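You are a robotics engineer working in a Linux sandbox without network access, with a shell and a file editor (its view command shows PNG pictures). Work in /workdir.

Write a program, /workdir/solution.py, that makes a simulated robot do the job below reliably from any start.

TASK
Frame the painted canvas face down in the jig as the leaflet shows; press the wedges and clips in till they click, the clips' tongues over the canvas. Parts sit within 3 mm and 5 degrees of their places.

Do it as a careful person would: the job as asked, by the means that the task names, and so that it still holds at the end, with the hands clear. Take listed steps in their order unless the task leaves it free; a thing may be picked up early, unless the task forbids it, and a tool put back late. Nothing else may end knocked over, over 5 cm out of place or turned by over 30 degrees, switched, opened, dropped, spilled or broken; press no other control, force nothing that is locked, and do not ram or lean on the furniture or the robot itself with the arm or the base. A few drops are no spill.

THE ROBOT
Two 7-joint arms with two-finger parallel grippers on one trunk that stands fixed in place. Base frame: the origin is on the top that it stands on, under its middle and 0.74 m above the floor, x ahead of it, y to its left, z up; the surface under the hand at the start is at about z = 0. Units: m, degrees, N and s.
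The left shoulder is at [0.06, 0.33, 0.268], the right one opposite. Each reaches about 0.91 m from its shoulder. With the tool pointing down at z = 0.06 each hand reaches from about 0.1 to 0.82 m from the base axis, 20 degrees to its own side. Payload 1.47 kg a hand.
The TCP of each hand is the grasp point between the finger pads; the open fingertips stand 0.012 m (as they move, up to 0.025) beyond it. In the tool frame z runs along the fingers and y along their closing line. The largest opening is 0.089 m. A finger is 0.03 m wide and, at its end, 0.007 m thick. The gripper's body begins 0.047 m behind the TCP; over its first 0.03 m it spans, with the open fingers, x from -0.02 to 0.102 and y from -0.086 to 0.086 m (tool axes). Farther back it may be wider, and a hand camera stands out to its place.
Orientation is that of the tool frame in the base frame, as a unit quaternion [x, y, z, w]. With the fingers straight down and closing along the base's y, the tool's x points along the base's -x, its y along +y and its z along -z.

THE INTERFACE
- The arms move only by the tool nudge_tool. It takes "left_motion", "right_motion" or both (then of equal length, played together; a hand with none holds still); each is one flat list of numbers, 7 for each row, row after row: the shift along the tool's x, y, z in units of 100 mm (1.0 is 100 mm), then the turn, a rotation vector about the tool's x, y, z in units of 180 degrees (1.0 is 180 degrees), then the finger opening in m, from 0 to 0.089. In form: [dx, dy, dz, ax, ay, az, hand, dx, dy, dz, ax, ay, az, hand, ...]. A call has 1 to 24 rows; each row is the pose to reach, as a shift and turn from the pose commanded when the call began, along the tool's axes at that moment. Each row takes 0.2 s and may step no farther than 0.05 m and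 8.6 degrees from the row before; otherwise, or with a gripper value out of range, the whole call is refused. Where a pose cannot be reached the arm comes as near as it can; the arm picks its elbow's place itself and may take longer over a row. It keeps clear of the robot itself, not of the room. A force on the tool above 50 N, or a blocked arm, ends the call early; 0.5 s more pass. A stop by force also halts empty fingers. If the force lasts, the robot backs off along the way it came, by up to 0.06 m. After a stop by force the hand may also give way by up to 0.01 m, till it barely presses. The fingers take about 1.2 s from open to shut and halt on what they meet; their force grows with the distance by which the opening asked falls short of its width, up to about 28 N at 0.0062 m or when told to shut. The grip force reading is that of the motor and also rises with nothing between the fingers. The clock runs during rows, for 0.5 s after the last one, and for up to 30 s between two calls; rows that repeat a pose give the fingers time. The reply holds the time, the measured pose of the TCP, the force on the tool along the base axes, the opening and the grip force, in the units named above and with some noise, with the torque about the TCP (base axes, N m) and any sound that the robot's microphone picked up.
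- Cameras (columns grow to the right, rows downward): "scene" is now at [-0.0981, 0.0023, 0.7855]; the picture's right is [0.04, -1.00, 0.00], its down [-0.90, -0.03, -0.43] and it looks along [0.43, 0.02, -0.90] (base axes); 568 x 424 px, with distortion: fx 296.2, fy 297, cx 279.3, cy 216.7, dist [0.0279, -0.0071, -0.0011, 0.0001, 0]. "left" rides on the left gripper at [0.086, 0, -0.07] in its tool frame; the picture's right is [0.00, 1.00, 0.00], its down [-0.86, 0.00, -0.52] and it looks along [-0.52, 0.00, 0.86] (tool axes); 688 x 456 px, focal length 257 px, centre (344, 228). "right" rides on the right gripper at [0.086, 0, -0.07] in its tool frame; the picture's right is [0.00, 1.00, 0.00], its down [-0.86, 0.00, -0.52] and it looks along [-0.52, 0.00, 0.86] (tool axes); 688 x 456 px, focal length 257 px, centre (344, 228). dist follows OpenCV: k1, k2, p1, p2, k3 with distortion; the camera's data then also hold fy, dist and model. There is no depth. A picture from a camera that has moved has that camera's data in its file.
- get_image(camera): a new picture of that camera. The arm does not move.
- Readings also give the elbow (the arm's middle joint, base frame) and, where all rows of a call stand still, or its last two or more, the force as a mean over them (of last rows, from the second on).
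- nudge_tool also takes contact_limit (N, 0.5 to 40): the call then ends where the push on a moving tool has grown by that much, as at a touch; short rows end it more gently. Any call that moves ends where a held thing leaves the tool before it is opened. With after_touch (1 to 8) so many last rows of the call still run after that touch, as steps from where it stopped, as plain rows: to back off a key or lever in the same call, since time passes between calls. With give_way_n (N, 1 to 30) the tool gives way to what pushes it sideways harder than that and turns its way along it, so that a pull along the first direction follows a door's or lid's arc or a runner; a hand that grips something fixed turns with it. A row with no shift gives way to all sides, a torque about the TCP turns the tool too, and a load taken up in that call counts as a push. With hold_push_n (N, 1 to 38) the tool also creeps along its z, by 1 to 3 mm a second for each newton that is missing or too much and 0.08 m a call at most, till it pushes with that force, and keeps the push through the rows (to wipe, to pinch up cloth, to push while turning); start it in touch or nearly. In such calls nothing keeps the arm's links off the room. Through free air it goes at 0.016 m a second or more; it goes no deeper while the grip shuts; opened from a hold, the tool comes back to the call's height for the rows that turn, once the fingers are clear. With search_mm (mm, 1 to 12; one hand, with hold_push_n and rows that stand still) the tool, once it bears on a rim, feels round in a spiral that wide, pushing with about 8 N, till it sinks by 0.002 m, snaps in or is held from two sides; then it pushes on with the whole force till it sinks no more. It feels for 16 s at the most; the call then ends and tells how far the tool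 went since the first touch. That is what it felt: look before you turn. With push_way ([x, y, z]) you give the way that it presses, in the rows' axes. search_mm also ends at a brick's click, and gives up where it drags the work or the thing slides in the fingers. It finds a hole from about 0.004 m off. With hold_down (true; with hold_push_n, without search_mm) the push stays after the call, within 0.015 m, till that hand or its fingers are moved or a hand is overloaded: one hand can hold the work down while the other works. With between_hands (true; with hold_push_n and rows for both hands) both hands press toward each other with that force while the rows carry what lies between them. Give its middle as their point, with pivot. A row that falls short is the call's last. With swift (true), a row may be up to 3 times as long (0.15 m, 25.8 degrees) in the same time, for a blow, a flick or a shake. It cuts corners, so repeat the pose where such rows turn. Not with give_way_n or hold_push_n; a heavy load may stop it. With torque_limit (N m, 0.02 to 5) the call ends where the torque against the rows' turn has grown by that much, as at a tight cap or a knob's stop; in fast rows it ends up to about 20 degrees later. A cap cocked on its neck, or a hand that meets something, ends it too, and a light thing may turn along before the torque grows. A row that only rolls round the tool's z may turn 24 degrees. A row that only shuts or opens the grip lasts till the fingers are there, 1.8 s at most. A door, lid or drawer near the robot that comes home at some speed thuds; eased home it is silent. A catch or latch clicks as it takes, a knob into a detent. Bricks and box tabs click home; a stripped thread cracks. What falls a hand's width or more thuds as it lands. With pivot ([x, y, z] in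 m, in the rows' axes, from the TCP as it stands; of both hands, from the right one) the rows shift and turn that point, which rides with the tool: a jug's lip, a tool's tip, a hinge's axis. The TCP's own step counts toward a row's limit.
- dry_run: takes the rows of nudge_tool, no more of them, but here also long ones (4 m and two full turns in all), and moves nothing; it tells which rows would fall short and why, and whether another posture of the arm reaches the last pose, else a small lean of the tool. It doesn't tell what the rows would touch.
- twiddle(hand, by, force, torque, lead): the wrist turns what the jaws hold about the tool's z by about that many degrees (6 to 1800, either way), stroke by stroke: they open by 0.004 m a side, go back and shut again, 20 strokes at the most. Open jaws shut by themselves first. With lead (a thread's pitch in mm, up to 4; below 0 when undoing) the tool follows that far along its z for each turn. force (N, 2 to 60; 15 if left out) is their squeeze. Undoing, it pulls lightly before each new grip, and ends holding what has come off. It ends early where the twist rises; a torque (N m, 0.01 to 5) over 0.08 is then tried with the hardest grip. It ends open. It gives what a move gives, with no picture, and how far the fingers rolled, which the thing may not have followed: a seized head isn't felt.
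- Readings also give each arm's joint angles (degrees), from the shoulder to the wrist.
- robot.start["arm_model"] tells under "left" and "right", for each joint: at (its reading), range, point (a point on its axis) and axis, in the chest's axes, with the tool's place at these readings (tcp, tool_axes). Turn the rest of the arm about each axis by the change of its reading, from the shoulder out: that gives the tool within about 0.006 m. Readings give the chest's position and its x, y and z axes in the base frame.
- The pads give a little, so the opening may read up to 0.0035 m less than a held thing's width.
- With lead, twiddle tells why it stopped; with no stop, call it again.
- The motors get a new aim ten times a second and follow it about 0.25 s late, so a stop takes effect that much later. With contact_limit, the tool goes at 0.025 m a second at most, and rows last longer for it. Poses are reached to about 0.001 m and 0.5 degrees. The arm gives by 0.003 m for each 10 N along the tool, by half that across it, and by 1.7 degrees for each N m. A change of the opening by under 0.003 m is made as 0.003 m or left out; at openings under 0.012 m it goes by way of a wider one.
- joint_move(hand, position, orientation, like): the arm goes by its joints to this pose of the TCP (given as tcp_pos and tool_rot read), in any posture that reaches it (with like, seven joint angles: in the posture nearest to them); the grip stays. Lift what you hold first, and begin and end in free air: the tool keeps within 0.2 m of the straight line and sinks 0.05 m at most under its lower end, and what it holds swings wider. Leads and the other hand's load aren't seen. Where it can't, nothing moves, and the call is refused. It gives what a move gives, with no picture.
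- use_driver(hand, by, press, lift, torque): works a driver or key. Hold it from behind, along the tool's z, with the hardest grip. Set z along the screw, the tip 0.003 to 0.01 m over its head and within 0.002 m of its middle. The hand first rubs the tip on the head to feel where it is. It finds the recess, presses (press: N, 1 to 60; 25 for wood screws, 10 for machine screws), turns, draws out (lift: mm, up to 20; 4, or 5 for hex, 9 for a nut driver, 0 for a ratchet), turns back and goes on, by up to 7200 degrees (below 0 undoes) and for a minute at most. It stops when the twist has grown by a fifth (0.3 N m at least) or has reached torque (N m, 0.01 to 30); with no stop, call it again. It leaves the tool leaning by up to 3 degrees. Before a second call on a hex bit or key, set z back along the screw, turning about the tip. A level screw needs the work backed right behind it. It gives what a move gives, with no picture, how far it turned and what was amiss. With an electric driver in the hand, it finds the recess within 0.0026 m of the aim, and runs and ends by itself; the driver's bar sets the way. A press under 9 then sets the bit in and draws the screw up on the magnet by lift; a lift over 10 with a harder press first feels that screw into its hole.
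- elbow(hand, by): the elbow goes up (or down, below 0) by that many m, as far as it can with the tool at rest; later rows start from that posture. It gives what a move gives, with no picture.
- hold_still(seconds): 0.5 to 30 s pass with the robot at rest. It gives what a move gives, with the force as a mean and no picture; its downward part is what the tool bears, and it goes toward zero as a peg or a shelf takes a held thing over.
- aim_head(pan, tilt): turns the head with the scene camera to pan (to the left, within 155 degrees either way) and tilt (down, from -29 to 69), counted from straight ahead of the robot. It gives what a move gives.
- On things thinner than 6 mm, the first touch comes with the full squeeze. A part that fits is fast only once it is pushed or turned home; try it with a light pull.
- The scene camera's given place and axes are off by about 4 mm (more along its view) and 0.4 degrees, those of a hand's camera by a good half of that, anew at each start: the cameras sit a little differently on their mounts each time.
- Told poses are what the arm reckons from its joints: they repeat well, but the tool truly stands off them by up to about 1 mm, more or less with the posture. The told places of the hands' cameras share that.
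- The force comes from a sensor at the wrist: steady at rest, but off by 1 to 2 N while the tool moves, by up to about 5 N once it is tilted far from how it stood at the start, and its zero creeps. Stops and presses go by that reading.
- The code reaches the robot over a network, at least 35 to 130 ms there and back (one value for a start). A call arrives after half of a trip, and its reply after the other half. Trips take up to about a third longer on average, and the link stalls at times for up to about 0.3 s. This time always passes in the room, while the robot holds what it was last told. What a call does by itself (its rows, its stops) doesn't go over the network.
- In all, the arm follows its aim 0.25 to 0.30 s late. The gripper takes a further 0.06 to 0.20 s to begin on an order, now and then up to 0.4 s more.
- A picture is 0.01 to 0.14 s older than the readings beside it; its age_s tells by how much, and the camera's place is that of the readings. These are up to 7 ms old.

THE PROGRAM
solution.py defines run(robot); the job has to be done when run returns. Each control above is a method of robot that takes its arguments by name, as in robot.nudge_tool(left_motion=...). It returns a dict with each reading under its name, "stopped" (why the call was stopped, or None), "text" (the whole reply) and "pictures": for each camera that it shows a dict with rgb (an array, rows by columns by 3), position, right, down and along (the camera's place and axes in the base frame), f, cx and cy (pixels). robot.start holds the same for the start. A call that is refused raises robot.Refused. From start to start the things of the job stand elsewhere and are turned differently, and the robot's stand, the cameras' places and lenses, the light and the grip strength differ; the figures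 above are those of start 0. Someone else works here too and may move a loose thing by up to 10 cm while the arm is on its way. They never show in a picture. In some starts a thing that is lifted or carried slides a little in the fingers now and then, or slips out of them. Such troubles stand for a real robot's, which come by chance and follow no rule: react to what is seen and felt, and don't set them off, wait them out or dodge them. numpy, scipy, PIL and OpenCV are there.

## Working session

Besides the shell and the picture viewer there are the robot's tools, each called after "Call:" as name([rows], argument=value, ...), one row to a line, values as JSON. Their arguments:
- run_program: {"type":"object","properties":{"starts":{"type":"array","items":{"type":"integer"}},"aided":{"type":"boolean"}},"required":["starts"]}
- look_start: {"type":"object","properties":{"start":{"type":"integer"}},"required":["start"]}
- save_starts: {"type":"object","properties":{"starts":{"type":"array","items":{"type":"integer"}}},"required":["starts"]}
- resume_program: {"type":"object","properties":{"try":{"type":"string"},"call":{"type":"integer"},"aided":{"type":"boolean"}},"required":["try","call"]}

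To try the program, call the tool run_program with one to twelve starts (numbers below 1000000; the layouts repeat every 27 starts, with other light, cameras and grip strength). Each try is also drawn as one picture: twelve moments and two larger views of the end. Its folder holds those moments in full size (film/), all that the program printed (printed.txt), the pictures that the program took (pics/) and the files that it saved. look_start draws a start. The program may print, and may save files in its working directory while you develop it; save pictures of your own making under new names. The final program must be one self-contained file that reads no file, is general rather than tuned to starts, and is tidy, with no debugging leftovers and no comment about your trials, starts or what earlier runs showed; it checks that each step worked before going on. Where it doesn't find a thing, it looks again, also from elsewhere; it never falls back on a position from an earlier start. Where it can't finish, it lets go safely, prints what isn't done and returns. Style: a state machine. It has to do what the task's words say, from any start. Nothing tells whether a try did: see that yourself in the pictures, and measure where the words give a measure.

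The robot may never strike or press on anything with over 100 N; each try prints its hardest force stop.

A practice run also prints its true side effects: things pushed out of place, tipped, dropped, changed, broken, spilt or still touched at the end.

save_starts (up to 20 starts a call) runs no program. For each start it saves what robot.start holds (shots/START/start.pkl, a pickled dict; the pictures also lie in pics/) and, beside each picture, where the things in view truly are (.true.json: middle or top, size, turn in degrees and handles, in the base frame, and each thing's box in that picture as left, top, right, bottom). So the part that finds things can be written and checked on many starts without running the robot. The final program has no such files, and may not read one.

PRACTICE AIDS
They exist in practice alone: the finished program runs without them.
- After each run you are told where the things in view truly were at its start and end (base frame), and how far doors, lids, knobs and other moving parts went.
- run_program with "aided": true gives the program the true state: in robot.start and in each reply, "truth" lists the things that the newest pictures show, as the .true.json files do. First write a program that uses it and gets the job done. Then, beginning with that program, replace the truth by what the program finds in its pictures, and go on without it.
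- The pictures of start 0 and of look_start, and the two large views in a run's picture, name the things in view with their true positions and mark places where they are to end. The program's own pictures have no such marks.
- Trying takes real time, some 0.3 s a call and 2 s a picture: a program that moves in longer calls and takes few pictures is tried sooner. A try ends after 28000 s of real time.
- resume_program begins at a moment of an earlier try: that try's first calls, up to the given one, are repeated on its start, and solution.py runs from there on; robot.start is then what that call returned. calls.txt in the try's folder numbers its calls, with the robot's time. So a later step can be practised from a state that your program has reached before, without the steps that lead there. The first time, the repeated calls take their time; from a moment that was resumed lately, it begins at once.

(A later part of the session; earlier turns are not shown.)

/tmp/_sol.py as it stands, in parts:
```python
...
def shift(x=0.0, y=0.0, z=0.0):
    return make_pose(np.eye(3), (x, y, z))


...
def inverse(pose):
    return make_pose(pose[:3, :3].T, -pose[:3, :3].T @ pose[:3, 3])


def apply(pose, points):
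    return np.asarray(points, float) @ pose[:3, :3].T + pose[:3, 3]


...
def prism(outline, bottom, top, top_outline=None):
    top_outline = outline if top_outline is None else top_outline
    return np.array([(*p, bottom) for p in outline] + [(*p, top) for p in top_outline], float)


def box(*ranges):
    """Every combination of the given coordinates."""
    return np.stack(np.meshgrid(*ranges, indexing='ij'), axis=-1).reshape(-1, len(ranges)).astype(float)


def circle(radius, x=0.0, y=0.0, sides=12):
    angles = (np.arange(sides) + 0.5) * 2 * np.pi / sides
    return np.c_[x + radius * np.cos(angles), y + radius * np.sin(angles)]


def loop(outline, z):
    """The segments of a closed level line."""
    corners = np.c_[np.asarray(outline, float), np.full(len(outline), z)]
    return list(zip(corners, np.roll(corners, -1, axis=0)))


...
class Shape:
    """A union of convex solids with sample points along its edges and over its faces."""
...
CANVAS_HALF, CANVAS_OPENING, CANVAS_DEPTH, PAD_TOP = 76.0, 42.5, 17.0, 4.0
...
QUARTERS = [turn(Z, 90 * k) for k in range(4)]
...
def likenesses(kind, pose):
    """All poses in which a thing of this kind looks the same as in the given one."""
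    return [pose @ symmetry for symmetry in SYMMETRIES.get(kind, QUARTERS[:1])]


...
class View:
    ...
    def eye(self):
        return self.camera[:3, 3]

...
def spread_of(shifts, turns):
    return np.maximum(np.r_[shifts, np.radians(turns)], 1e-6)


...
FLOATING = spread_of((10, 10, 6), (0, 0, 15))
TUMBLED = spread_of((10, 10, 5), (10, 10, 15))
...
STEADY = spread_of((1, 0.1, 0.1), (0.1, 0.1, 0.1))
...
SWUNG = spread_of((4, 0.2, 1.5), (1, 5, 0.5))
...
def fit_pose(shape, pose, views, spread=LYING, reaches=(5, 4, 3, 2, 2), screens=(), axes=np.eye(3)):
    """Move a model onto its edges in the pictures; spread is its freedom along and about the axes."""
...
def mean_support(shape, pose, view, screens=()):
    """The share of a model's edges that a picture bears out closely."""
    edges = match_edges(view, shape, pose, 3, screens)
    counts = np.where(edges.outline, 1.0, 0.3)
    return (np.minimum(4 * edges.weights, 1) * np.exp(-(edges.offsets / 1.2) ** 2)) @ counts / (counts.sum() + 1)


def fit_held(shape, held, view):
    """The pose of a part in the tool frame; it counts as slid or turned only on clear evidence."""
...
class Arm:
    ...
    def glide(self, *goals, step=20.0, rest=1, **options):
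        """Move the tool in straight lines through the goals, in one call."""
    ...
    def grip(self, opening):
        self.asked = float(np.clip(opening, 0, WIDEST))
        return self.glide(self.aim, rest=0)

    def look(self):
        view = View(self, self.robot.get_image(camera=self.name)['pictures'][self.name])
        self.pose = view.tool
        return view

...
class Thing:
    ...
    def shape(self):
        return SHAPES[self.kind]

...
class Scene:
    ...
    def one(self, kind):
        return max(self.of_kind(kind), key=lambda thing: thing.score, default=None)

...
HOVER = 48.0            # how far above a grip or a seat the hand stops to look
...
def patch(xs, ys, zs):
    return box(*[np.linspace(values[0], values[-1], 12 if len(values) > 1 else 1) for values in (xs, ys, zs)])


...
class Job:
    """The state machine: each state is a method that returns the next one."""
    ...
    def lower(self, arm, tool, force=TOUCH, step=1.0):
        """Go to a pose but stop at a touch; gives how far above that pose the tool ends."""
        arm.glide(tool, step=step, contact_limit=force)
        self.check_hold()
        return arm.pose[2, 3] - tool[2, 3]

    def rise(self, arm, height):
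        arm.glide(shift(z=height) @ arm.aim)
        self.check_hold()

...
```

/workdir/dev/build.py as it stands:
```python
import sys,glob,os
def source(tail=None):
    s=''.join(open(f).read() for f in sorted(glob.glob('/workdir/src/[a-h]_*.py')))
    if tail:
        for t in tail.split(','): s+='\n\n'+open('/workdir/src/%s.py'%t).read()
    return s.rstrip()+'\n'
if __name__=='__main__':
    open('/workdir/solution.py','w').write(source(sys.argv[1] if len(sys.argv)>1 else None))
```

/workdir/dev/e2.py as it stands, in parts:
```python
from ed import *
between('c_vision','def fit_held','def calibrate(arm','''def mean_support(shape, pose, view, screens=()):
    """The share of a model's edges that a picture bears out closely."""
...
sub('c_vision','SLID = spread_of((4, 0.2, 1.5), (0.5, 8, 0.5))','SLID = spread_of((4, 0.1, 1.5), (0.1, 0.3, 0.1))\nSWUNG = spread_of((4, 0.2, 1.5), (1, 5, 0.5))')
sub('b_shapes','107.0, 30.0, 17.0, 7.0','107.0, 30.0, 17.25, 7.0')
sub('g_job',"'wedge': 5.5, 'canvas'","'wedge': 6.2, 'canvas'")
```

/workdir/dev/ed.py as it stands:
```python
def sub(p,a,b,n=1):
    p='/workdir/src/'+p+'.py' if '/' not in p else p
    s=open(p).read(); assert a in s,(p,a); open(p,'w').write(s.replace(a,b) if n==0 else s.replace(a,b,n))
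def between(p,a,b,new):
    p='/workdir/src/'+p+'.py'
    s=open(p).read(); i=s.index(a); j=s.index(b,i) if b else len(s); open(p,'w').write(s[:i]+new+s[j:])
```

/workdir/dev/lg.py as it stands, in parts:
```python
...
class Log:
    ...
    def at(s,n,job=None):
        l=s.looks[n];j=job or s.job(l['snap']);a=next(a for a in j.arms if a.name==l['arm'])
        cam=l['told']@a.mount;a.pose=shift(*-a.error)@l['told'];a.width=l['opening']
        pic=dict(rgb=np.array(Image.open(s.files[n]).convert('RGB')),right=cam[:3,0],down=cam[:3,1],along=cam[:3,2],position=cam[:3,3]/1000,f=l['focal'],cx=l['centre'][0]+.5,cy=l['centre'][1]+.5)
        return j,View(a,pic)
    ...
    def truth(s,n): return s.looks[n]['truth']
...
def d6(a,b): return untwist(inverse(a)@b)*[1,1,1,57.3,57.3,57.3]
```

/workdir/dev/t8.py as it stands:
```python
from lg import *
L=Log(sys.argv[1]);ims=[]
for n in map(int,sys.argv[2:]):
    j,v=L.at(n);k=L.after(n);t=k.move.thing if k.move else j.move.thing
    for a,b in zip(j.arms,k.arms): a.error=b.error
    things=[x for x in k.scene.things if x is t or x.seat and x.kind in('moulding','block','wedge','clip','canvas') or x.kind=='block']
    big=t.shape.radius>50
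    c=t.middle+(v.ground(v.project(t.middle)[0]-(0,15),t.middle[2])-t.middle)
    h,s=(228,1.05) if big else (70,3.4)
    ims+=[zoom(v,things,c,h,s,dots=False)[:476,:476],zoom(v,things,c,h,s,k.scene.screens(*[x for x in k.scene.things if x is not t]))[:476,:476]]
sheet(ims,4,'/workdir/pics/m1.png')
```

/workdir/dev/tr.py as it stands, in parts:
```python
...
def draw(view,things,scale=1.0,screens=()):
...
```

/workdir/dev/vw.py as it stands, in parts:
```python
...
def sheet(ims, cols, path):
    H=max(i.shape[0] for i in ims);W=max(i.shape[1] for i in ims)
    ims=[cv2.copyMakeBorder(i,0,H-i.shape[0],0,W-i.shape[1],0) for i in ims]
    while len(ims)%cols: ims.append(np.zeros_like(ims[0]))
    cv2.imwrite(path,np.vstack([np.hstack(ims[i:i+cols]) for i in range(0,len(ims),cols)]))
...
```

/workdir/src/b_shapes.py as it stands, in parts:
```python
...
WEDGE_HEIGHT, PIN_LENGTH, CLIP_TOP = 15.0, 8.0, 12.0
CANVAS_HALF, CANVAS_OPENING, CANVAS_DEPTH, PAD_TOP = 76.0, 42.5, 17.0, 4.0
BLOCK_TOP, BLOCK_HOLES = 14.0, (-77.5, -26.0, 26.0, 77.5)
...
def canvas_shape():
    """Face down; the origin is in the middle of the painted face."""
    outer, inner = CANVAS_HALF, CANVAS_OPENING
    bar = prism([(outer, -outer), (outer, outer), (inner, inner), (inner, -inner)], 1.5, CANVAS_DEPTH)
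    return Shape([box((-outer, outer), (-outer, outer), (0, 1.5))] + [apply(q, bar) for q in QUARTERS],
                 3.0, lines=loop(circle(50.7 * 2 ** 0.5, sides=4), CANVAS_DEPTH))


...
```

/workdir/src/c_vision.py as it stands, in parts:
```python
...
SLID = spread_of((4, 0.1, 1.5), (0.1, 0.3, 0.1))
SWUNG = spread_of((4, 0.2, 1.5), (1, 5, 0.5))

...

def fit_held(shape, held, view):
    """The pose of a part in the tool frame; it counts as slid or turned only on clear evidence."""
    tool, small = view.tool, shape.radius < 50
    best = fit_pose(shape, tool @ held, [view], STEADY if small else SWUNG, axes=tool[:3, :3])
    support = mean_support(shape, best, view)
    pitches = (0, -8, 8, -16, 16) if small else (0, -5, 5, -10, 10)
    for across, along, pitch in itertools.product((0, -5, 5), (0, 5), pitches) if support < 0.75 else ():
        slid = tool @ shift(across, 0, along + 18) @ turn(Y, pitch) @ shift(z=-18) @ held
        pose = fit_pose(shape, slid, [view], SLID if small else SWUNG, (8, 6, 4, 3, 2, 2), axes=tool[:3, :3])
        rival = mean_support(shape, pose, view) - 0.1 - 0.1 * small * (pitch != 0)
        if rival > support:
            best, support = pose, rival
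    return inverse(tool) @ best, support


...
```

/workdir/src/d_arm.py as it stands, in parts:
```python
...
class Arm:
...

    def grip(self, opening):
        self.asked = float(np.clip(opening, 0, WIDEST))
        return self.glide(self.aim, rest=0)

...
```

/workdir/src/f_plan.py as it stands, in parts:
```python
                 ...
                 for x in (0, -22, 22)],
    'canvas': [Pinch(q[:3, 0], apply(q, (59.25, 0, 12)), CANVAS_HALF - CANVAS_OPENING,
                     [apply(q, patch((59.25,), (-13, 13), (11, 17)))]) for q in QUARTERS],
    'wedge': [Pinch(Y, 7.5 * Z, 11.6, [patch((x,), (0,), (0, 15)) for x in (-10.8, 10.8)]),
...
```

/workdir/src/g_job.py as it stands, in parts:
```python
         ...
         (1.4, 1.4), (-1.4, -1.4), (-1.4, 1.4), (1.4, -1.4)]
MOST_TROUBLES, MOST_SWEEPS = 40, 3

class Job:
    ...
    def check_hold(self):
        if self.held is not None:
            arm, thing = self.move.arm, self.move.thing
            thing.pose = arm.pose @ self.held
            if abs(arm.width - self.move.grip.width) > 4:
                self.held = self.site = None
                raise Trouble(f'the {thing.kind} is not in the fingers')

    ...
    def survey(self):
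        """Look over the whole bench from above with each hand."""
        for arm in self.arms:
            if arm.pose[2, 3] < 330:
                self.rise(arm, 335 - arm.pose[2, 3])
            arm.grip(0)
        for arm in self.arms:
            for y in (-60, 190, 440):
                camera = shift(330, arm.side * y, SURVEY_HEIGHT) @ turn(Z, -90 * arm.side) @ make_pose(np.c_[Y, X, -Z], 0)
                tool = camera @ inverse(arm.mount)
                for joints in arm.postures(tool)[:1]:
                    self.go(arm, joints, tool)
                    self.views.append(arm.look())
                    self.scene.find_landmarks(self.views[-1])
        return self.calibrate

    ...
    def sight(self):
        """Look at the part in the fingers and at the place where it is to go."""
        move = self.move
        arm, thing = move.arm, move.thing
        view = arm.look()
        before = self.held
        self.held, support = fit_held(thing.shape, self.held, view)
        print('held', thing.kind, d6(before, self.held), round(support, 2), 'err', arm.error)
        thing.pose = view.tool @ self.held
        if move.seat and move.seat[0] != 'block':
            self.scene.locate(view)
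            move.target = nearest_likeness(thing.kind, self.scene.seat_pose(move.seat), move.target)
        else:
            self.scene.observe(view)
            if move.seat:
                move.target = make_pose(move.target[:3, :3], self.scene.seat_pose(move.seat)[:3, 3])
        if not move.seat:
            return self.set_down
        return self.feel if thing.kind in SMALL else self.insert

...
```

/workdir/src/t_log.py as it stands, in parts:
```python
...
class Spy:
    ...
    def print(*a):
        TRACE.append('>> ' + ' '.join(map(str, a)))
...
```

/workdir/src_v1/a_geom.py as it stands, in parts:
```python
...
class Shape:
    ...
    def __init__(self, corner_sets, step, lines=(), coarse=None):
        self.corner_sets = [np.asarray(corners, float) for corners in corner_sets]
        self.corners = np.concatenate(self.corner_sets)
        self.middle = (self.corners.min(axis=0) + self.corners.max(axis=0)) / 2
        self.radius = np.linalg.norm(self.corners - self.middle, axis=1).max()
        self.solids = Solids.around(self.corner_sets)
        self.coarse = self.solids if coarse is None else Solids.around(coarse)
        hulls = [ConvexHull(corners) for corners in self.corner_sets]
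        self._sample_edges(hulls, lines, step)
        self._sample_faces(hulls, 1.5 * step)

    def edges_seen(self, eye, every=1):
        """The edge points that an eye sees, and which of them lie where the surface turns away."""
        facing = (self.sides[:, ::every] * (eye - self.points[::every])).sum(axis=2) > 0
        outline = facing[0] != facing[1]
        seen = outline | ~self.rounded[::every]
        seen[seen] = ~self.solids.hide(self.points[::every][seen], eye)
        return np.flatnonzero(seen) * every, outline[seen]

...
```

View /workdir/pics/m1.png

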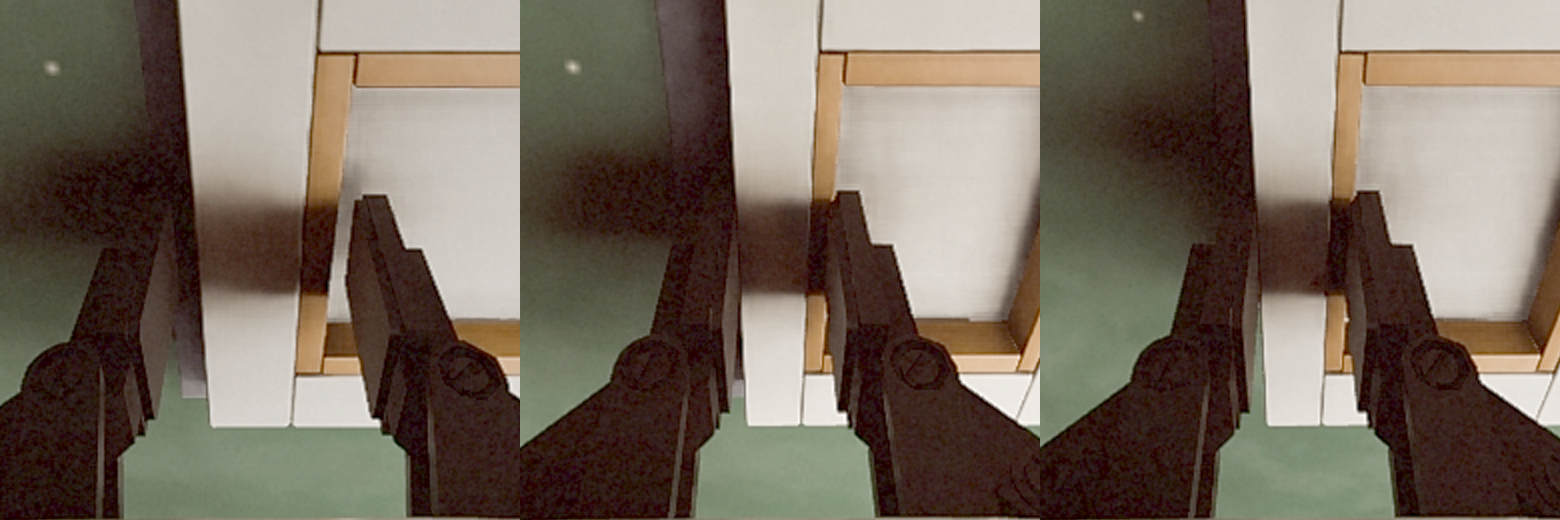

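```bash
cd /workdir/dev; cat > ../src/t_x.py <<'EOF'
RESUME=('016_start1',228,'grasp')
def grasp(self):
    move = self.move
    arm, thing, tool = move.arm, move.thing, move.thing.pose @ move.grip.pose
    arm.glide(shift(z=HOVER - 15) @ tool)
    self.lower(arm, tool, step=3.0)
    for w in (33.5, 32.5, 31.5, 30.5, 29, 27):
        arm.grip(w); a = arm.width
        arm.glide(arm.aim, rest=4); f = arm.reply['right_gripper_force']; b = arm.width
        self.rise(arm, 15); arm.glide(arm.aim, rest=4); print(w, a, b, arm.width, f, arm.force, arm.reply['right_ft_torque'], arm.reply['stopped'])
        arm.look()
        self.lower(arm, tool)
        arm.grip(42)
    self.rise(arm, 48)
    arm.look()
Job.grasp = grasp
EOF
python3 build.py t_log,t_x
```

```text
(no output)
```

Call:
resume_program(try="016_start1", call=228, aided=true)

```text
start 1: the program ran to its end; ended at 479 s after 46 calls; force stops 0; side effects: none; picture: runs/018_start1/film.png
truly, at the start (base frame, m): frame molding middle [0.212, 0.088, 0.009], turned 0.0 degrees; frame molding middle [0.409, 0.188, 0.009], turned 179.0 degrees; frame molding middle [0.276, -0.286, 0.009], turned 3.0 degrees; frame molding middle [0.346, -0.353, 0.009], turned 0.0 degrees; painted canvas middle [0.24, -0.494, 0.013], turned -83.0 degrees; corner wedge middle [0.192, 0.263, 0.008], turned 98.0 degrees; canvas clip middle [0.336, 0.426, 0.008], turned 147.0 degrees; corner wedge middle [0.378, 0.133, 0.008], turned -77.0 degrees; canvas clip middle [0.347, 0.252, 0.008], turned 7.0 degrees; corner wedge middle [0.385, 0.06, 0.008], turned -54.0 degrees; canvas clip middle [0.562, 0.207, 0.008], turned 125.0 degrees; corner wedge middle [0.514, 0.249, 0.008], turned 14.0 degrees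; canvas clip middle [0.268, 0.259, 0.008], turned 9.0 degrees; clip block middle [0.35, 0.32, 0.007], turned -90.0 degrees; framing leaflet middle [0.618, -0.095, 0.133], turned -90.0 degrees
truly, at the end (base frame, m): frame molding middle [0.306, -0.189, 0.021], turned 0.0 degrees; frame molding middle [0.306, -0.012, 0.021], turned -180.0 degrees; frame molding middle [0.217, -0.101, 0.021], turned -90.0 degrees; frame molding middle [0.394, -0.1, 0.021], turned 90.0 degrees; painted canvas middle [0.237, -0.493, 0.013], turned -83.0 degrees; corner wedge middle [0.217, -0.011, 0.027], turned 0.0 degrees; canvas clip middle [0.336, 0.426, 0.008], turned 147.0 degrees; canvas clip middle [0.347, 0.252, 0.008], turned 7.0 degrees; corner wedge middle [0.394, -0.011, 0.027], turned -90.0 degrees; canvas clip middle [0.562, 0.207, 0.008], turned 125.0 degrees; corner wedge middle [0.395, -0.189, 0.027], turned 0.0 degrees; canvas clip middle [0.268, 0.259, 0.008], turned 9.0 degrees; felt pad middle [0.24, -0.494, 0.002], turned -83.0 degrees; clip block middle [0.35, 0.32, 0.007], turned -90.0 degrees

calls 274 looks 7 cpu 1 troubles 0
```

```bash
cd /workdir/dev; grep '>>' ../runs/018*/trace.txt | cut -c1-140; python3 - <<'EOF'
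from lg import *
L=Log('018');ims=[]
for n in L.looks:
    j,v=L.at(n);ims.append(cv2.resize(bgr(dict(rgb=v.rgb))[:400,250:],None,fx=.8,fy=.8))
    print(n,[(x['centre'],x['tilt'],x['foot_top_z'],x['size']) for x in L.truth(n) if 'painted' in x['name']])
sheet(ims,4,'/workdir/pics/m1.png')
EOF
```

```text
>> 33.5 33.300000000000004 33.300000000000004 32.800000000000004 0.0 [ 0.4  0.2 -1. ] [-0.03, 0.05, -0.01] None
>> 32.5 32.5 32.5 31.9 1.3 [ 0.4  0.3 -1. ] [-0.04, 0.05, -0.02] None
>> 31.5 32.5 31.6 31.099999999999998 1.3 [ 0.5  0.5 -1. ] [-0.07, 0.06, -0.01] None
>> 30.5 35.3 31.099999999999998 30.5 1.8 [ 0.2  0.3 -1.1] [-0.04, 0.02, -0.01] None
>> 29 29.7 30.0 29.1 2.2 [ 0.5  0.3 -0.6] [-0.04, 0.06, -0.01] None
>> 27 28.8 28.0 27.2 2.7 [ 0.8  0.4 -1.1] [-0.06, 0.11, -0.01] None
235 [([0.239, -0.494, 0.013], 180, [0.004, 0.021], [0.152, 0.152, 0.017])]
242 [([0.239, -0.494, 0.013], 180, [0.004, 0.021], [0.152, 0.152, 0.017])]
249 [([0.238, -0.493, 0.013], 180, [0.004, 0.021], [0.152, 0.152, 0.017])]
256 [([0.238, -0.493, 0.013], 180, [0.004, 0.021], [0.152, 0.152, 0.017])]
263 [([0.238, -0.493, 0.013], 180, [0.004, 0.021], [0.152, 0.152, 0.017])]
270 [([0.237, -0.493, 0.013], 180, [0.004, 0.021], [0.152, 0.152, 0.017])]
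274 [([0.237, -0.493, 0.013], 180, [0.004, 0.021], [0.152, 0.152, 0.017])]
```

View /workdir/pics/m1.png

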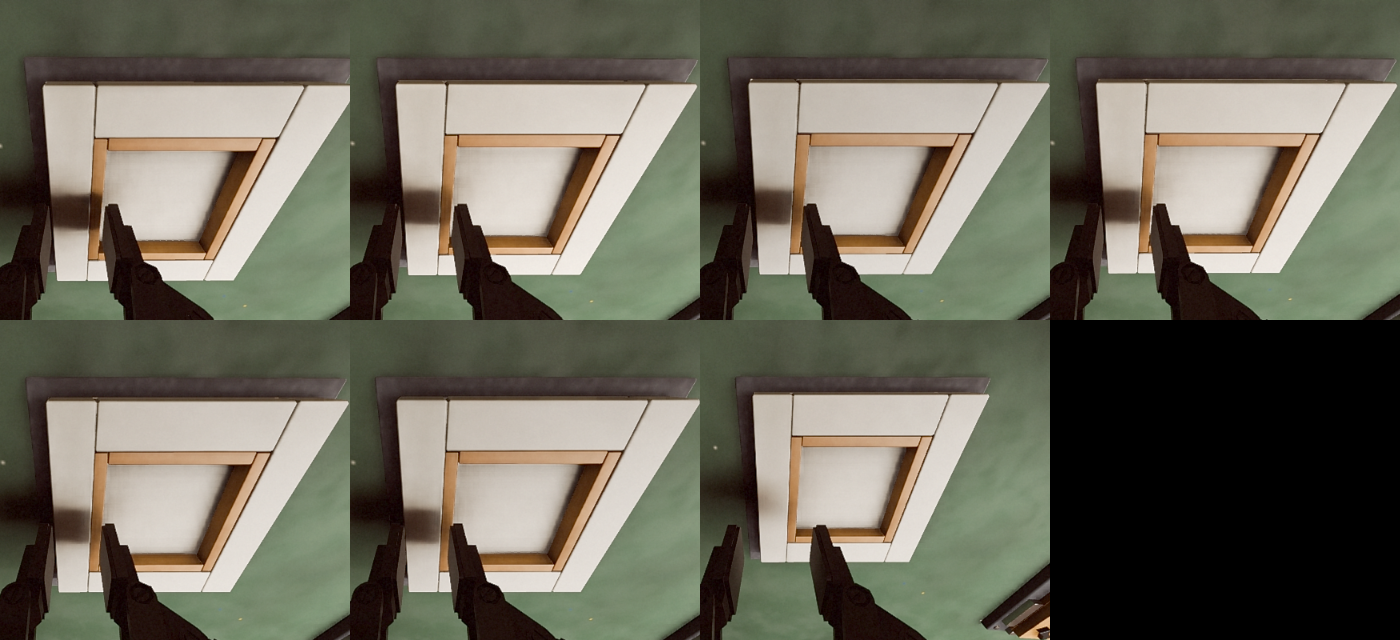

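```bash
cd /workdir/dev; cat > t14.py <<'EOF'
from lg import *
def cshape(s=1,c=59.25,outer=76,inner=42.2,floor=3.0,line=50,q=np.eye(4)):
    bar = prism([(outer, -outer), (outer, outer), (inner, inner), (inner, -inner)], floor, CANVAS_DEPTH)
    f=lambda p:(np.asarray(p,float)-(c,0,0))*(s,1,1)+(c,0,0)
    return Shape([f(box((-outer, outer), (-outer, outer), (0, floor)))] + [f(apply(q, bar)) for q in QUARTERS],3.0, lines=[(f(a),f(b)) for a,b in loop(circle(line * 2 ** 0.5, sides=4), CANVAS_DEPTH)])
L=Log('018');vs=[L.at(n)[1] for n in (274,)];j,v=L.at(274);t=j.scene.one('canvas')
L6=Log('016');v6=L6.at(228)[1];P6=t.pose
P=shift(-3,1.5)@t.pose
for kw in [dict()]+[dict(floor=f) for f in (1.5,2.2,4,5)]+[dict(inner=i) for i in (41.5,42,42.6)]+[dict(line=i) for i in (49.5,50.5)]+[dict(outer=i) for i in (75.5,76.4)]:
    sh=cshape(**kw);out=[]
    for view,p in ((v,P),(v6,P6)):
        a=fit_pose(sh,p,[view],FLOATING,(6,4,3,2,2));out.append((round(mean_support(sh,a,view),2),round(a[2,3],1)))
    print(kw,out)
L=Log('017');ims=[]
for n in (234,236):
    j,v=L.at(n);t=j.move.thing;P=v.tool@inverse(j.move.grip.pose)
    P=max(likenesses('canvas',P),key=lambda p:apply(inverse(p),v.tool[:3,3])[0])
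    best=None
    for s in np.arange(.6,.76,.01):
        sh=cshape(s);a=fit_pose(sh,P,[v],TUMBLED,(8,6,4,3,2,2));m=mean_support(sh,a,v)
        if not best or m>best[0]: best=(m,s,a,sh)
    print(n,v.opening,best[:2],d6(P,best[2]))
    class T: shape=best[3];pose=best[2];kind='canvas';score=best[0]
    ims.append(draw(v,[T],1.2))
sheet(ims,2,'/workdir/pics/m1.png')
EOF
python3 t14.py
```

```text
{} [(np.float64(0.71), np.float64(2.6)), (np.float64(0.74), np.float64(2.8))]
{'floor': 1.5} [(np.float64(0.67), np.float64(2.6)), (np.float64(0.72), np.float64(2.8))]
{'floor': 2.2} [(np.float64(0.68), np.float64(2.6)), (np.float64(0.72), np.float64(2.8))]
{'floor': 4} [(np.float64(0.76), np.float64(2.6)), (np.float64(0.81), np.float64(2.9))]
{'floor': 5} [(np.float64(0.75), np.float64(2.6)), (np.float64(0.83), np.float64(2.8))]
{'inner': 41.5} [(np.float64(0.56), np.float64(3.0)), (np.float64(0.61), np.float64(2.9))]
{'inner': 42} [(np.float64(0.68), np.float64(2.7)), (np.float64(0.72), np.float64(2.9))]
{'inner': 42.6} [(np.float64(0.74), np.float64(2.4)), (np.float64(0.76), np.float64(2.7))]
{'line': 49.5} [(np.float64(0.73), np.float64(2.6)), (np.float64(0.75), np.float64(2.7))]
{'line': 50.5} [(np.float64(0.76), np.float64(2.5)), (np.float64(0.78), np.float64(2.7))]
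{'outer': 75.5} [(np.float64(0.76), np.float64(3.5)), (np.float64(0.79), np.float64(3.7))]
{'outer': 76.4} [(np.float64(0.68), np.float64(2.0)), (np.float64(0.69), np.float64(2.3))]
234 22.4 (np.float64(0.7404801325037259), np.float64(0.67)) [-1.18 -0.07 -1.44  0.08  2.15 -0.1 ]
236 22.4 (np.float64(0.7383392055273915), np.float64(0.67)) [-1.09 -0.08 -1.3   0.24  1.86 -0.18]
```

View /workdir/pics/m1.png

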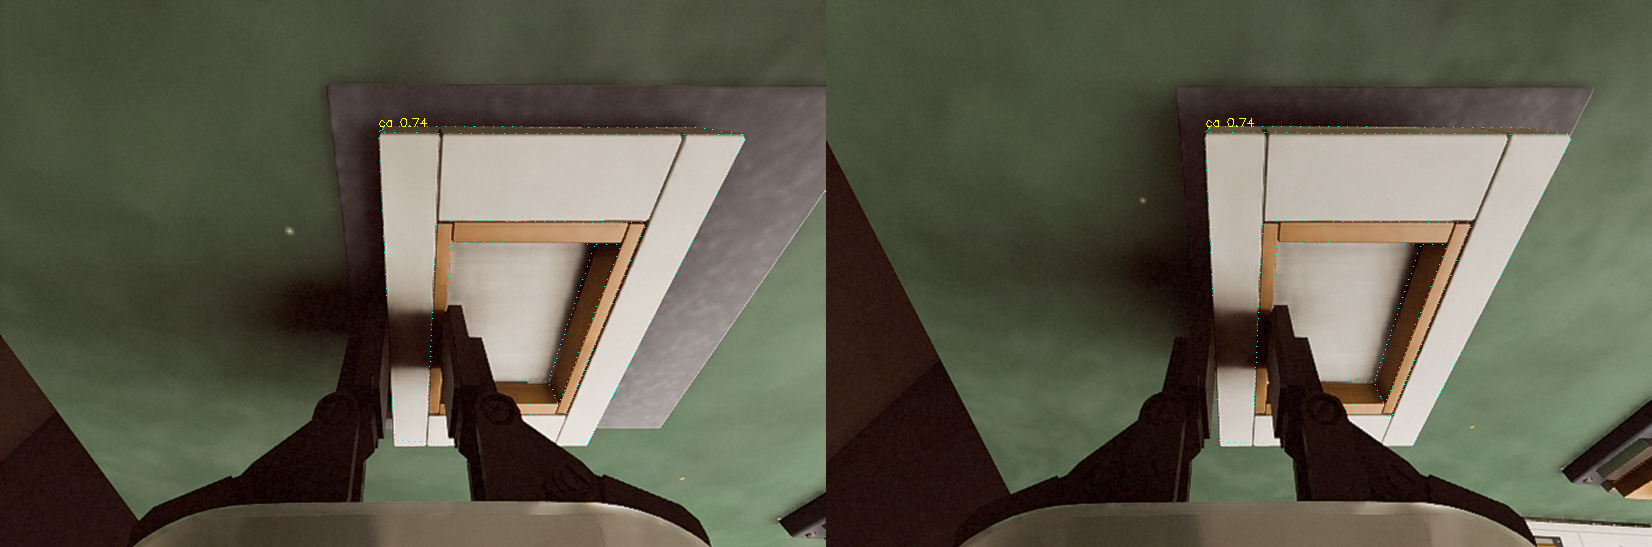

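```bash
cd /workdir/dev; cat > e4.py <<'EOF'
from ed import *
sub('b_shapes','76.0, 42.5, 17.0, 4.0','75.7, 42.5, 17.0, 4.0')
sub('b_shapes','(inner, -inner)], 1.5, CANVAS_DEPTH)','(inner, -inner)], 4.5, CANVAS_DEPTH)')
sub('b_shapes','(-outer, outer), (0, 1.5))]','(-outer, outer), (0, 4.5))]')
sub('b_shapes','circle(50.7 *','circle(50.3 *')
sub('a_geom','''        self.corners = np.concatenate(self.corner_sets)
''','''        self.corners, self.step, self.lines = np.concatenate(self.corner_sets), step, lines
''')
sub('a_geom','''    def edges_seen(''','''    def squeezed(self, pose, share):
        """This shape at a pose, squeezed along y to a share of its width."""
        corner_sets, lines = ([apply(pose, points) * (1, share, 1) for points in group]
                              for group in (self.corner_sets, self.lines))
        return Shape(corner_sets, self.step, lines)

    def edges_seen(''')
EOF
python3 e4.py; cat > t15.py <<'EOF'
from lg import *
L=Log('017');j,v=L.at(231);t=j.move.thing
P0=fit_pose(t.shape,t.pose,[v],FLOATING,(6,4,3,2,2));print(P0[:3,3],mean_support(t.shape,P0,v),d6(t.pose,P0))
for n in (234,236):
    j,v=L.at(n);P=v.tool@inverse(j.move.grip.pose)
    if n==234: H=inverse(v.tool)@P0;print('held vs nominal',d6(P,P0))
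    res=[]
    for sy in np.arange(.64,.71,.01):
      for sx in (.97,.98,.99,1,1.01):
        f=lambda p:apply(H,p)*(sx,sy,1)
        sh=Shape([f(c) for c in t.shape.corner_sets],3.0,[f(l) for l in t.shape.lines])
        a=fit_pose(sh,v.tool,[v],spread_of((3,3,1),(0,0,0.5)),(8,6,4,3,2,2));res.append((round(mean_support(sh,a,v),2),round(sy,2),sx,d6(v.tool,a).round(1)))
    for r in sorted(res,key=lambda r:-r[0])[:4]: print(n,*r)
EOF
python3 t15.py
```

```text
[ 240.32 -493.99    2.98] 0.8046300503222503 [-0.19  1.1  -1.02  0.    0.   -0.06]
held vs nominal [-0.35  0.96 -1.19  0.05 -0.23 -0.21]
234 0.86 0.66 0.98 [ 2.  -0.  -2.3 -0.   0.   0.1]
234 0.84 0.65 0.97 [ 2.9  0.  -3.6 -0.   0.   0. ]
234 0.84 0.67 0.99 [ 1. -0. -1. -0.  0.  0.]
234 0.84 0.67 1 [ 0.3  0.  -0.9 -0.   0.   0.1]
236 0.86 0.66 0.98 [ 1.9  0.  -2.3 -0.   0.   0. ]
236 0.84 0.65 0.97 [ 2.9  0.  -3.6 -0.   0.   0. ]
236 0.84 0.68 1.01 [-0.6  0.   0.5 -0.   0.   0.1]
236 0.83 0.67 0.99 [ 0.9 -0.  -1.  -0.   0.   0. ]
```

```bash
cd /workdir/dev; cat > e5.py <<'EOF'
from ed import *
sub('c_vision','''def fit_held(shape, held, view):
    """The pose of a part in the tool frame; it counts as slid or turned only on clear evidence."""
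    tool, small = view.tool, shape.radius < 50
    best = fit_pose(shape, tool @ held, [view], STEADY if small else SWUNG, axes=tool[:3, :3])
''','''def fit_held(shape, held, view):
    """The pose of a part in the tool frame; it counts as slid or turned only on clear evidence."""
    tool, small = view.tool, shape.radius < 50
    best = fit_pose(shape, tool @ held, [view], STEADY if small else SWUNG, axes=tool[:3, :3])
''')
sub('c_vision','SWUNG = spread_of((4, 0.2, 1.5), (1, 5, 0.5))','SWUNG = spread_of((4, 0, 1.5), (0, 5, 0))')
sub('g_job','''        self.held, support = fit_held(thing.shape, self.held, view)
''','''        if thing.kind == 'canvas':
            slid, support = fit_held(thing.shape.squeezed(self.held, arm.width / move.grip.width), np.eye(4), view)
            self.held = slid @ self.held
        else:
            self.held, support = fit_held(thing.shape, self.held, view)
''')
sub('g_job',"if abs(arm.width - self.move.grip.width) > 4:","if not -4 - SQUASH.get(thing.kind, 0) < arm.width - self.move.grip.width < 4:")
sub('g_job',"MOST_TROUBLES,","SQUASH = {'canvas': 14.0}       # how far a soft part gives in the grip\nMOST_TROUBLES,")
sub('g_job',"        arm.grip(0)\n        off =","        arm.grip(0, rest=5 if thing.kind in SQUASH else 1)\n        off =")
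sub('d_arm',"def grip(self, opening):","def grip(self, opening, rest=0):")
sub('d_arm',"return self.glide(self.aim, rest=0)","return self.glide(self.aim, rest=rest)")
sub('f_plan',"apply(q, (59.25, 0, 12))","apply(q, (59.2, 0, 12))")
sub('f_plan',"patch((59.25,)","patch((59.2,)")
EOF
python3 e5.py; echo "RESUME=('016_start1',223,'choose')" > ../src/t_x.py; python3 build.py t_log,t_x
```

```text
(no output)
```

Call:
resume_program(try="016_start1", call=223, aided=true)

```text
start 1: the program ran to its end; ended at 731 s after 189 calls; force stops 0; side effects: fr clip is still touched; picture: runs/019_start1/film.png
truly, at the start (base frame, m): frame molding middle [0.212, 0.088, 0.009], turned 0.0 degrees; frame molding middle [0.409, 0.188, 0.009], turned 179.0 degrees; frame molding middle [0.276, -0.286, 0.009], turned 3.0 degrees; frame molding middle [0.346, -0.353, 0.009], turned 0.0 degrees; painted canvas middle [0.24, -0.494, 0.013], turned -83.0 degrees; corner wedge middle [0.192, 0.263, 0.008], turned 98.0 degrees; canvas clip middle [0.336, 0.426, 0.008], turned 147.0 degrees; corner wedge middle [0.378, 0.133, 0.008], turned -77.0 degrees; canvas clip middle [0.347, 0.252, 0.008], turned 7.0 degrees; corner wedge middle [0.385, 0.06, 0.008], turned -54.0 degrees; canvas clip middle [0.562, 0.207, 0.008], turned 125.0 degrees; corner wedge middle [0.514, 0.249, 0.008], turned 14.0 degrees; canvas clip middle [0.268, 0.259, 0.008], turned 9.0 degrees; clip block middle [0.35, 0.32, 0.007], turned -90.0 degrees; framing leaflet middle [0.618, -0.095, 0.133], turned -90.0 degrees
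truly, at the end (base frame, m): frame molding middle [0.306, -0.189, 0.021], turned 0.0 degrees; frame molding middle [0.306, -0.012, 0.021], turned -180.0 degrees; frame molding middle [0.217, -0.101, 0.021], turned -90.0 degrees; frame molding middle [0.394, -0.101, 0.021], turned 90.0 degrees; painted canvas middle [0.305, -0.1, 0.028], turned 0.0 degrees; corner wedge middle [0.217, -0.012, 0.027], turned 0.0 degrees; canvas clip middle [0.277, 0.333, 0.047], turned 0.0 degrees; corner wedge middle [0.217, -0.19, 0.027], turned -91.0 degrees; canvas clip middle [0.224, -0.101, 0.031], turned -90.0 degrees; corner wedge middle [0.394, -0.012, 0.027], turned -90.0 degrees; canvas clip middle [0.562, 0.207, 0.008], turned 125.0 degrees; corner wedge middle [0.395, -0.189, 0.027], turned 0.0 degrees; canvas clip middle [0.306, -0.019, 0.031], turned -180.0 degrees; clip block middle [0.352, 0.321, 0.007], turned -91.0 degrees; felt pad middle [0.24, -0.494, 0.002], turned -83.0 degrees
Trouble: the clip does not go into its seat
calls 412 looks 25 cpu 16 troubles 1
```

```bash
cd /workdir; grep -E '^>>|== approach' runs/019*/trace.txt | cut -c1-140; tail -4 runs/019*/trace.txt | cut -c1-200
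```

```text
== approach @223 cpu0 canvas [ 241. -494.   12.]->('canvas', 0) right w33 cost0.3
>> held canvas [-0.09  0.    0.37  0.    0.17 -0.  ] 0.75 err [-0.31  0.85 -0.12]
>> gap canvas ('canvas', 0) 0 10.4 0.0 [ 0.  -0.3 -0.2]
>> held canvas [ 0.05  0.   -0.02  0.    0.1  -0.  ] 0.72 err [-0.36  1.   -0.45]
>> gap canvas ('canvas', 0) 1 0.2 0.0 [ 0.1  0.  -0.2]
>> check canvas [ 0.29  0.29 -0.95  0.02 -0.18  0.08] [0.88 0.89]
== approach @243 cpu5 clip [269. 258.   8.]->('block', 1) right w36 cost4.2
>> held clip [-0.29 -0.25 -1.1   0.01 -0.01 -0.03] 0.82 err [-0.3   0.92 -0.33]
>> feel -1.1 [ 0.7  0.  -0.2]
>> gap clip ('block', 1) 0 0.7 0.0 [ 0.4  0.7 -0.3]
>> put True [ 0.37  0.78  0.    0.    0.   -0.5 ] 0.8616420844594344
== approach @261 cpu7 clip [336. 320.  16.]->('clip', 2) left w16 cost0.5
>> held clip [-3.77 -0.   -3.93  0.   -0.21  0.  ] 0.72 err [-0.15 -0.05  1.24]
>> feel -2.1 [-0.1  0.2  0.5]
>> gap clip ('clip', 2) 0 4.9 0.0 [-0.3  0.4  0.3]
>> held clip [ 0.64  0.01 -0.01 -0.    0.01  0.  ] 0.89 err [-0.52 -0.1  -0.42]
>> feel -0.3 [-0.1 -0.4  0. ]
>> gap clip ('clip', 2) 1 5.1 0.0 [-0.5  0.3  0.4]
>> gap clip ('clip', 2) 2 1.1 0.0 [-0.3 -0.3  0.5]
>> check clip [-0.33  0.01  0.91 -0.    0.    0.18] [0.89 1.  ]
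>> touch 2.9
>> 24.0 1.3 [-6.   7.9 24.1] 1
>> check clip [ 0.1  -0.08  0.19 -0.   -0.   -0.34] [0.9 1. ]
== approach @297 cpu10 clip [349. 253.   8.]->('block', 0) right w36 cost4.7
>> held clip [-0.23 -0.26 -1.09  0.02 -0.02 -0.02] 0.72 err [-0.3   0.92 -0.33]
>> feel -1.4 [ 0.8  0.8 -0.1]
>> gap clip ('block', 0) 0 0.6 0.0 [0.3 0.1 0.6]
>> put True [ 1.05  0.48  0.    0.    0.   -0.26] 0.8630471951390758
== approach @318 cpu12 clip [284. 327.  16.]->('clip', 3) left w16 cost1.4
>> held clip [-0.29  0.    0.05  0.    0.01 -0.  ] 0.84 err [-0.57 -0.24 -0.31]
>> feel -0.6 [-0.1 -0.7  1. ]
>> gap clip ('clip', 3) 0 5.4 0.0 [-0.7  0.2  0.8]
>> held clip [-0.04 -0.   -0.02 -0.    0.03  0.  ] 0.78 err [-0.24 -0.97  0.5 ]
>> feel 0.0 [-0.2 -0.4  0.7]
>> gap clip ('clip', 3) 1 1.5 0.0 [-0.3  0.   1. ]
>> check clip [ 0.95  0.13 -0.9   0.    0.    0.47] [0.89 0.99]
>> touch 2.5
>> 24.0 0.7 [-4.4 12.  24.3] 1
>> check clip [ 0.12  0.51 -0.43 -0.    0.   -1.37] [0.71 0.99]
== approach @351 cpu15 clip [338. 426.   8.]->('block', 0) left w36 cost5.4
>> held clip [-0.08  2.64 -4.51  0.32 -0.   -0.01] 0.74 err [-0.33 -0.98  0.75]
>> feel -0.3 [-0.1 -2.7 -0.1]
>> gap clip ('block', 0) 0 7.8 0.0 [-0.6 -3.   4.8]
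>> held clip [-0.09  0.   -0.01  0.03  0.   -0.02] 0.85 err [-0.33 -0.98  0.75]
>> feel 0.1 [-0.2 -2.8  1.4]
>> gap clip ('block', 0) 1 7.6 0.0 [-0.1 -2.6  5.3]
>> gap clip ('block', 0) 2 7.5 0.0 [-0.1 -2.5  0.2]
>> gap clip ('block', 0) 3 8.0 0.0 [-0.1 -2.4  0.6]
>> gap clip ('block', 0) 4 7.9 0.0 [-2.1 -2.6  3.3]
>> held clip [-0.12  0.01  0.03  0.03 -0.01 -0.01] 0.87 err [-0.33 -0.98  0.75]
>> feel -0.1 [-0.2 -2.5  0.3]
>> gap clip ('block', 0) 5 7.3 0.0 [-0.2 -2.6  0.6]
>> gap clip ('block', 0) 6 7.7 0.0 [-0.4 -2.5  0.4]
>> gap clip ('block', 0) 7 7.7 0.0 [ 0.1 -2.3  3.9]
>> gap clip ('block', 0) 8 7.7 0.0 [-0.3 -2.   0.1]
>> held clip [-0.1   0.    0.    0.03 -0.01 -0.  ] 0.88 err [-0.33 -0.98  0.75]
>> feel -0.4 [-0.1 -2.2 -0.2]
>> gap clip ('block', 0) 9 8.1 0.0 [-0.3 -2.3  0.3]
>> gap clip ('block', 0) 10 8.1 0.0 [ 0.  -2.5 -0.2]
>> gap clip ('block', 0) 11 7.9 0.0 [-0.7 -2.8  4.6]
>> Trouble: the clip does not go into its seat
411 t730 nudge l cont=5.0 p[298.7 333.2  48.5] F[-0.7 -2.8  4.6] w36.1 TOUCH 
>> gap clip ('block', 0) 11 7.9 0.0 [-0.7 -2.8  4.6]
412 t731 nudge l  p[298.  333.1  68.4] F[-0.1 -2.4 -0.4] w36.1  
>> Trouble: the clip does not go into its seat
```

```bash
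cd /workdir/dev; grep -A1 -E '== (sight|check)|^.*look' ../runs/019*/trace.txt | grep look | tr '\n' ' '; sed -n '/approach @351/,/== insert/p' ../runs/019*/trace.txt | cut -c1-120
```

```text
228 look right 234 look right 238 look right 243 look right 246 look right 253 look right 261 look right 266 look left 272 look left 279 look left 290 look left 297 look left 303 look right 310 look right 318 look right 323 look left 329 look left 336 look left 344 look left 351 look left 354 look left 361 look left 368 look left 384 look left 400 look left == approach @351 cpu15 clip [338. 426.   8.]->('block', 0) left w36 cost5.4
352 t632 nudge l  p[ 213.6 -102.   119.7] F[-0.2  0.6 -0.3] w44.8  
353 t635 joint l  p[356.5 427.2  76.7] F[-0.8 -0.3  0.6] w44.8  
354 look left
== grasp @354 cpu15
355 t637 nudge l  p[356.7 429.5  62.1] F[-0.2  0.  -0.1] w44.8  
356 t640 nudge l cont=3.0 p[357.2 429.1  29.1] F[-0.3  0.1  0.1] w44.8  
357 t642 nudge l  p[357.2 429.1  29.3] F[-0.4  0.1  0.3] w36.1  
== carry @357 cpu15
358 t643 nudge l  p[356.6 429.3  58.9] F[-0.4  0.3  0.4] w36.1  
359 t645 joint l  p[332.9 402.9  66.1] F[-0.5 -0.6  0.3] w36.1  
360 t649 joint l  p[295.7 329.8  84.2] F[ 0.  -2.4 -0.3] w36.1  
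== sight @360 cpu15
361 look left
>> held clip [-0.08  2.64 -4.51  0.32 -0.   -0.01] 0.74 err [-0.33 -0.98  0.75]
== feel @361 cpu15
362 t650 nudge l  p[290.4 333.9  61. ] F[-0.5 -2.5 -0.3] w36.1  
363 t654 nudge l cont=2.0 p[290.7 333.7  49. ] F[-0.1 -2.7 -0.1] w36.1 TOUCH 
>> feel -0.3 [-0.1 -2.7 -0.1]
364 t655 nudge l  p[290.3 333.8  55.5] F[-0.2 -2.8 -0.2] w36.1  
== insert @364 cpu15
```

```bash
cd /workdir/dev; python3 t8.py 019 266 272 354 361 253 368
```

```text
(no output)
```

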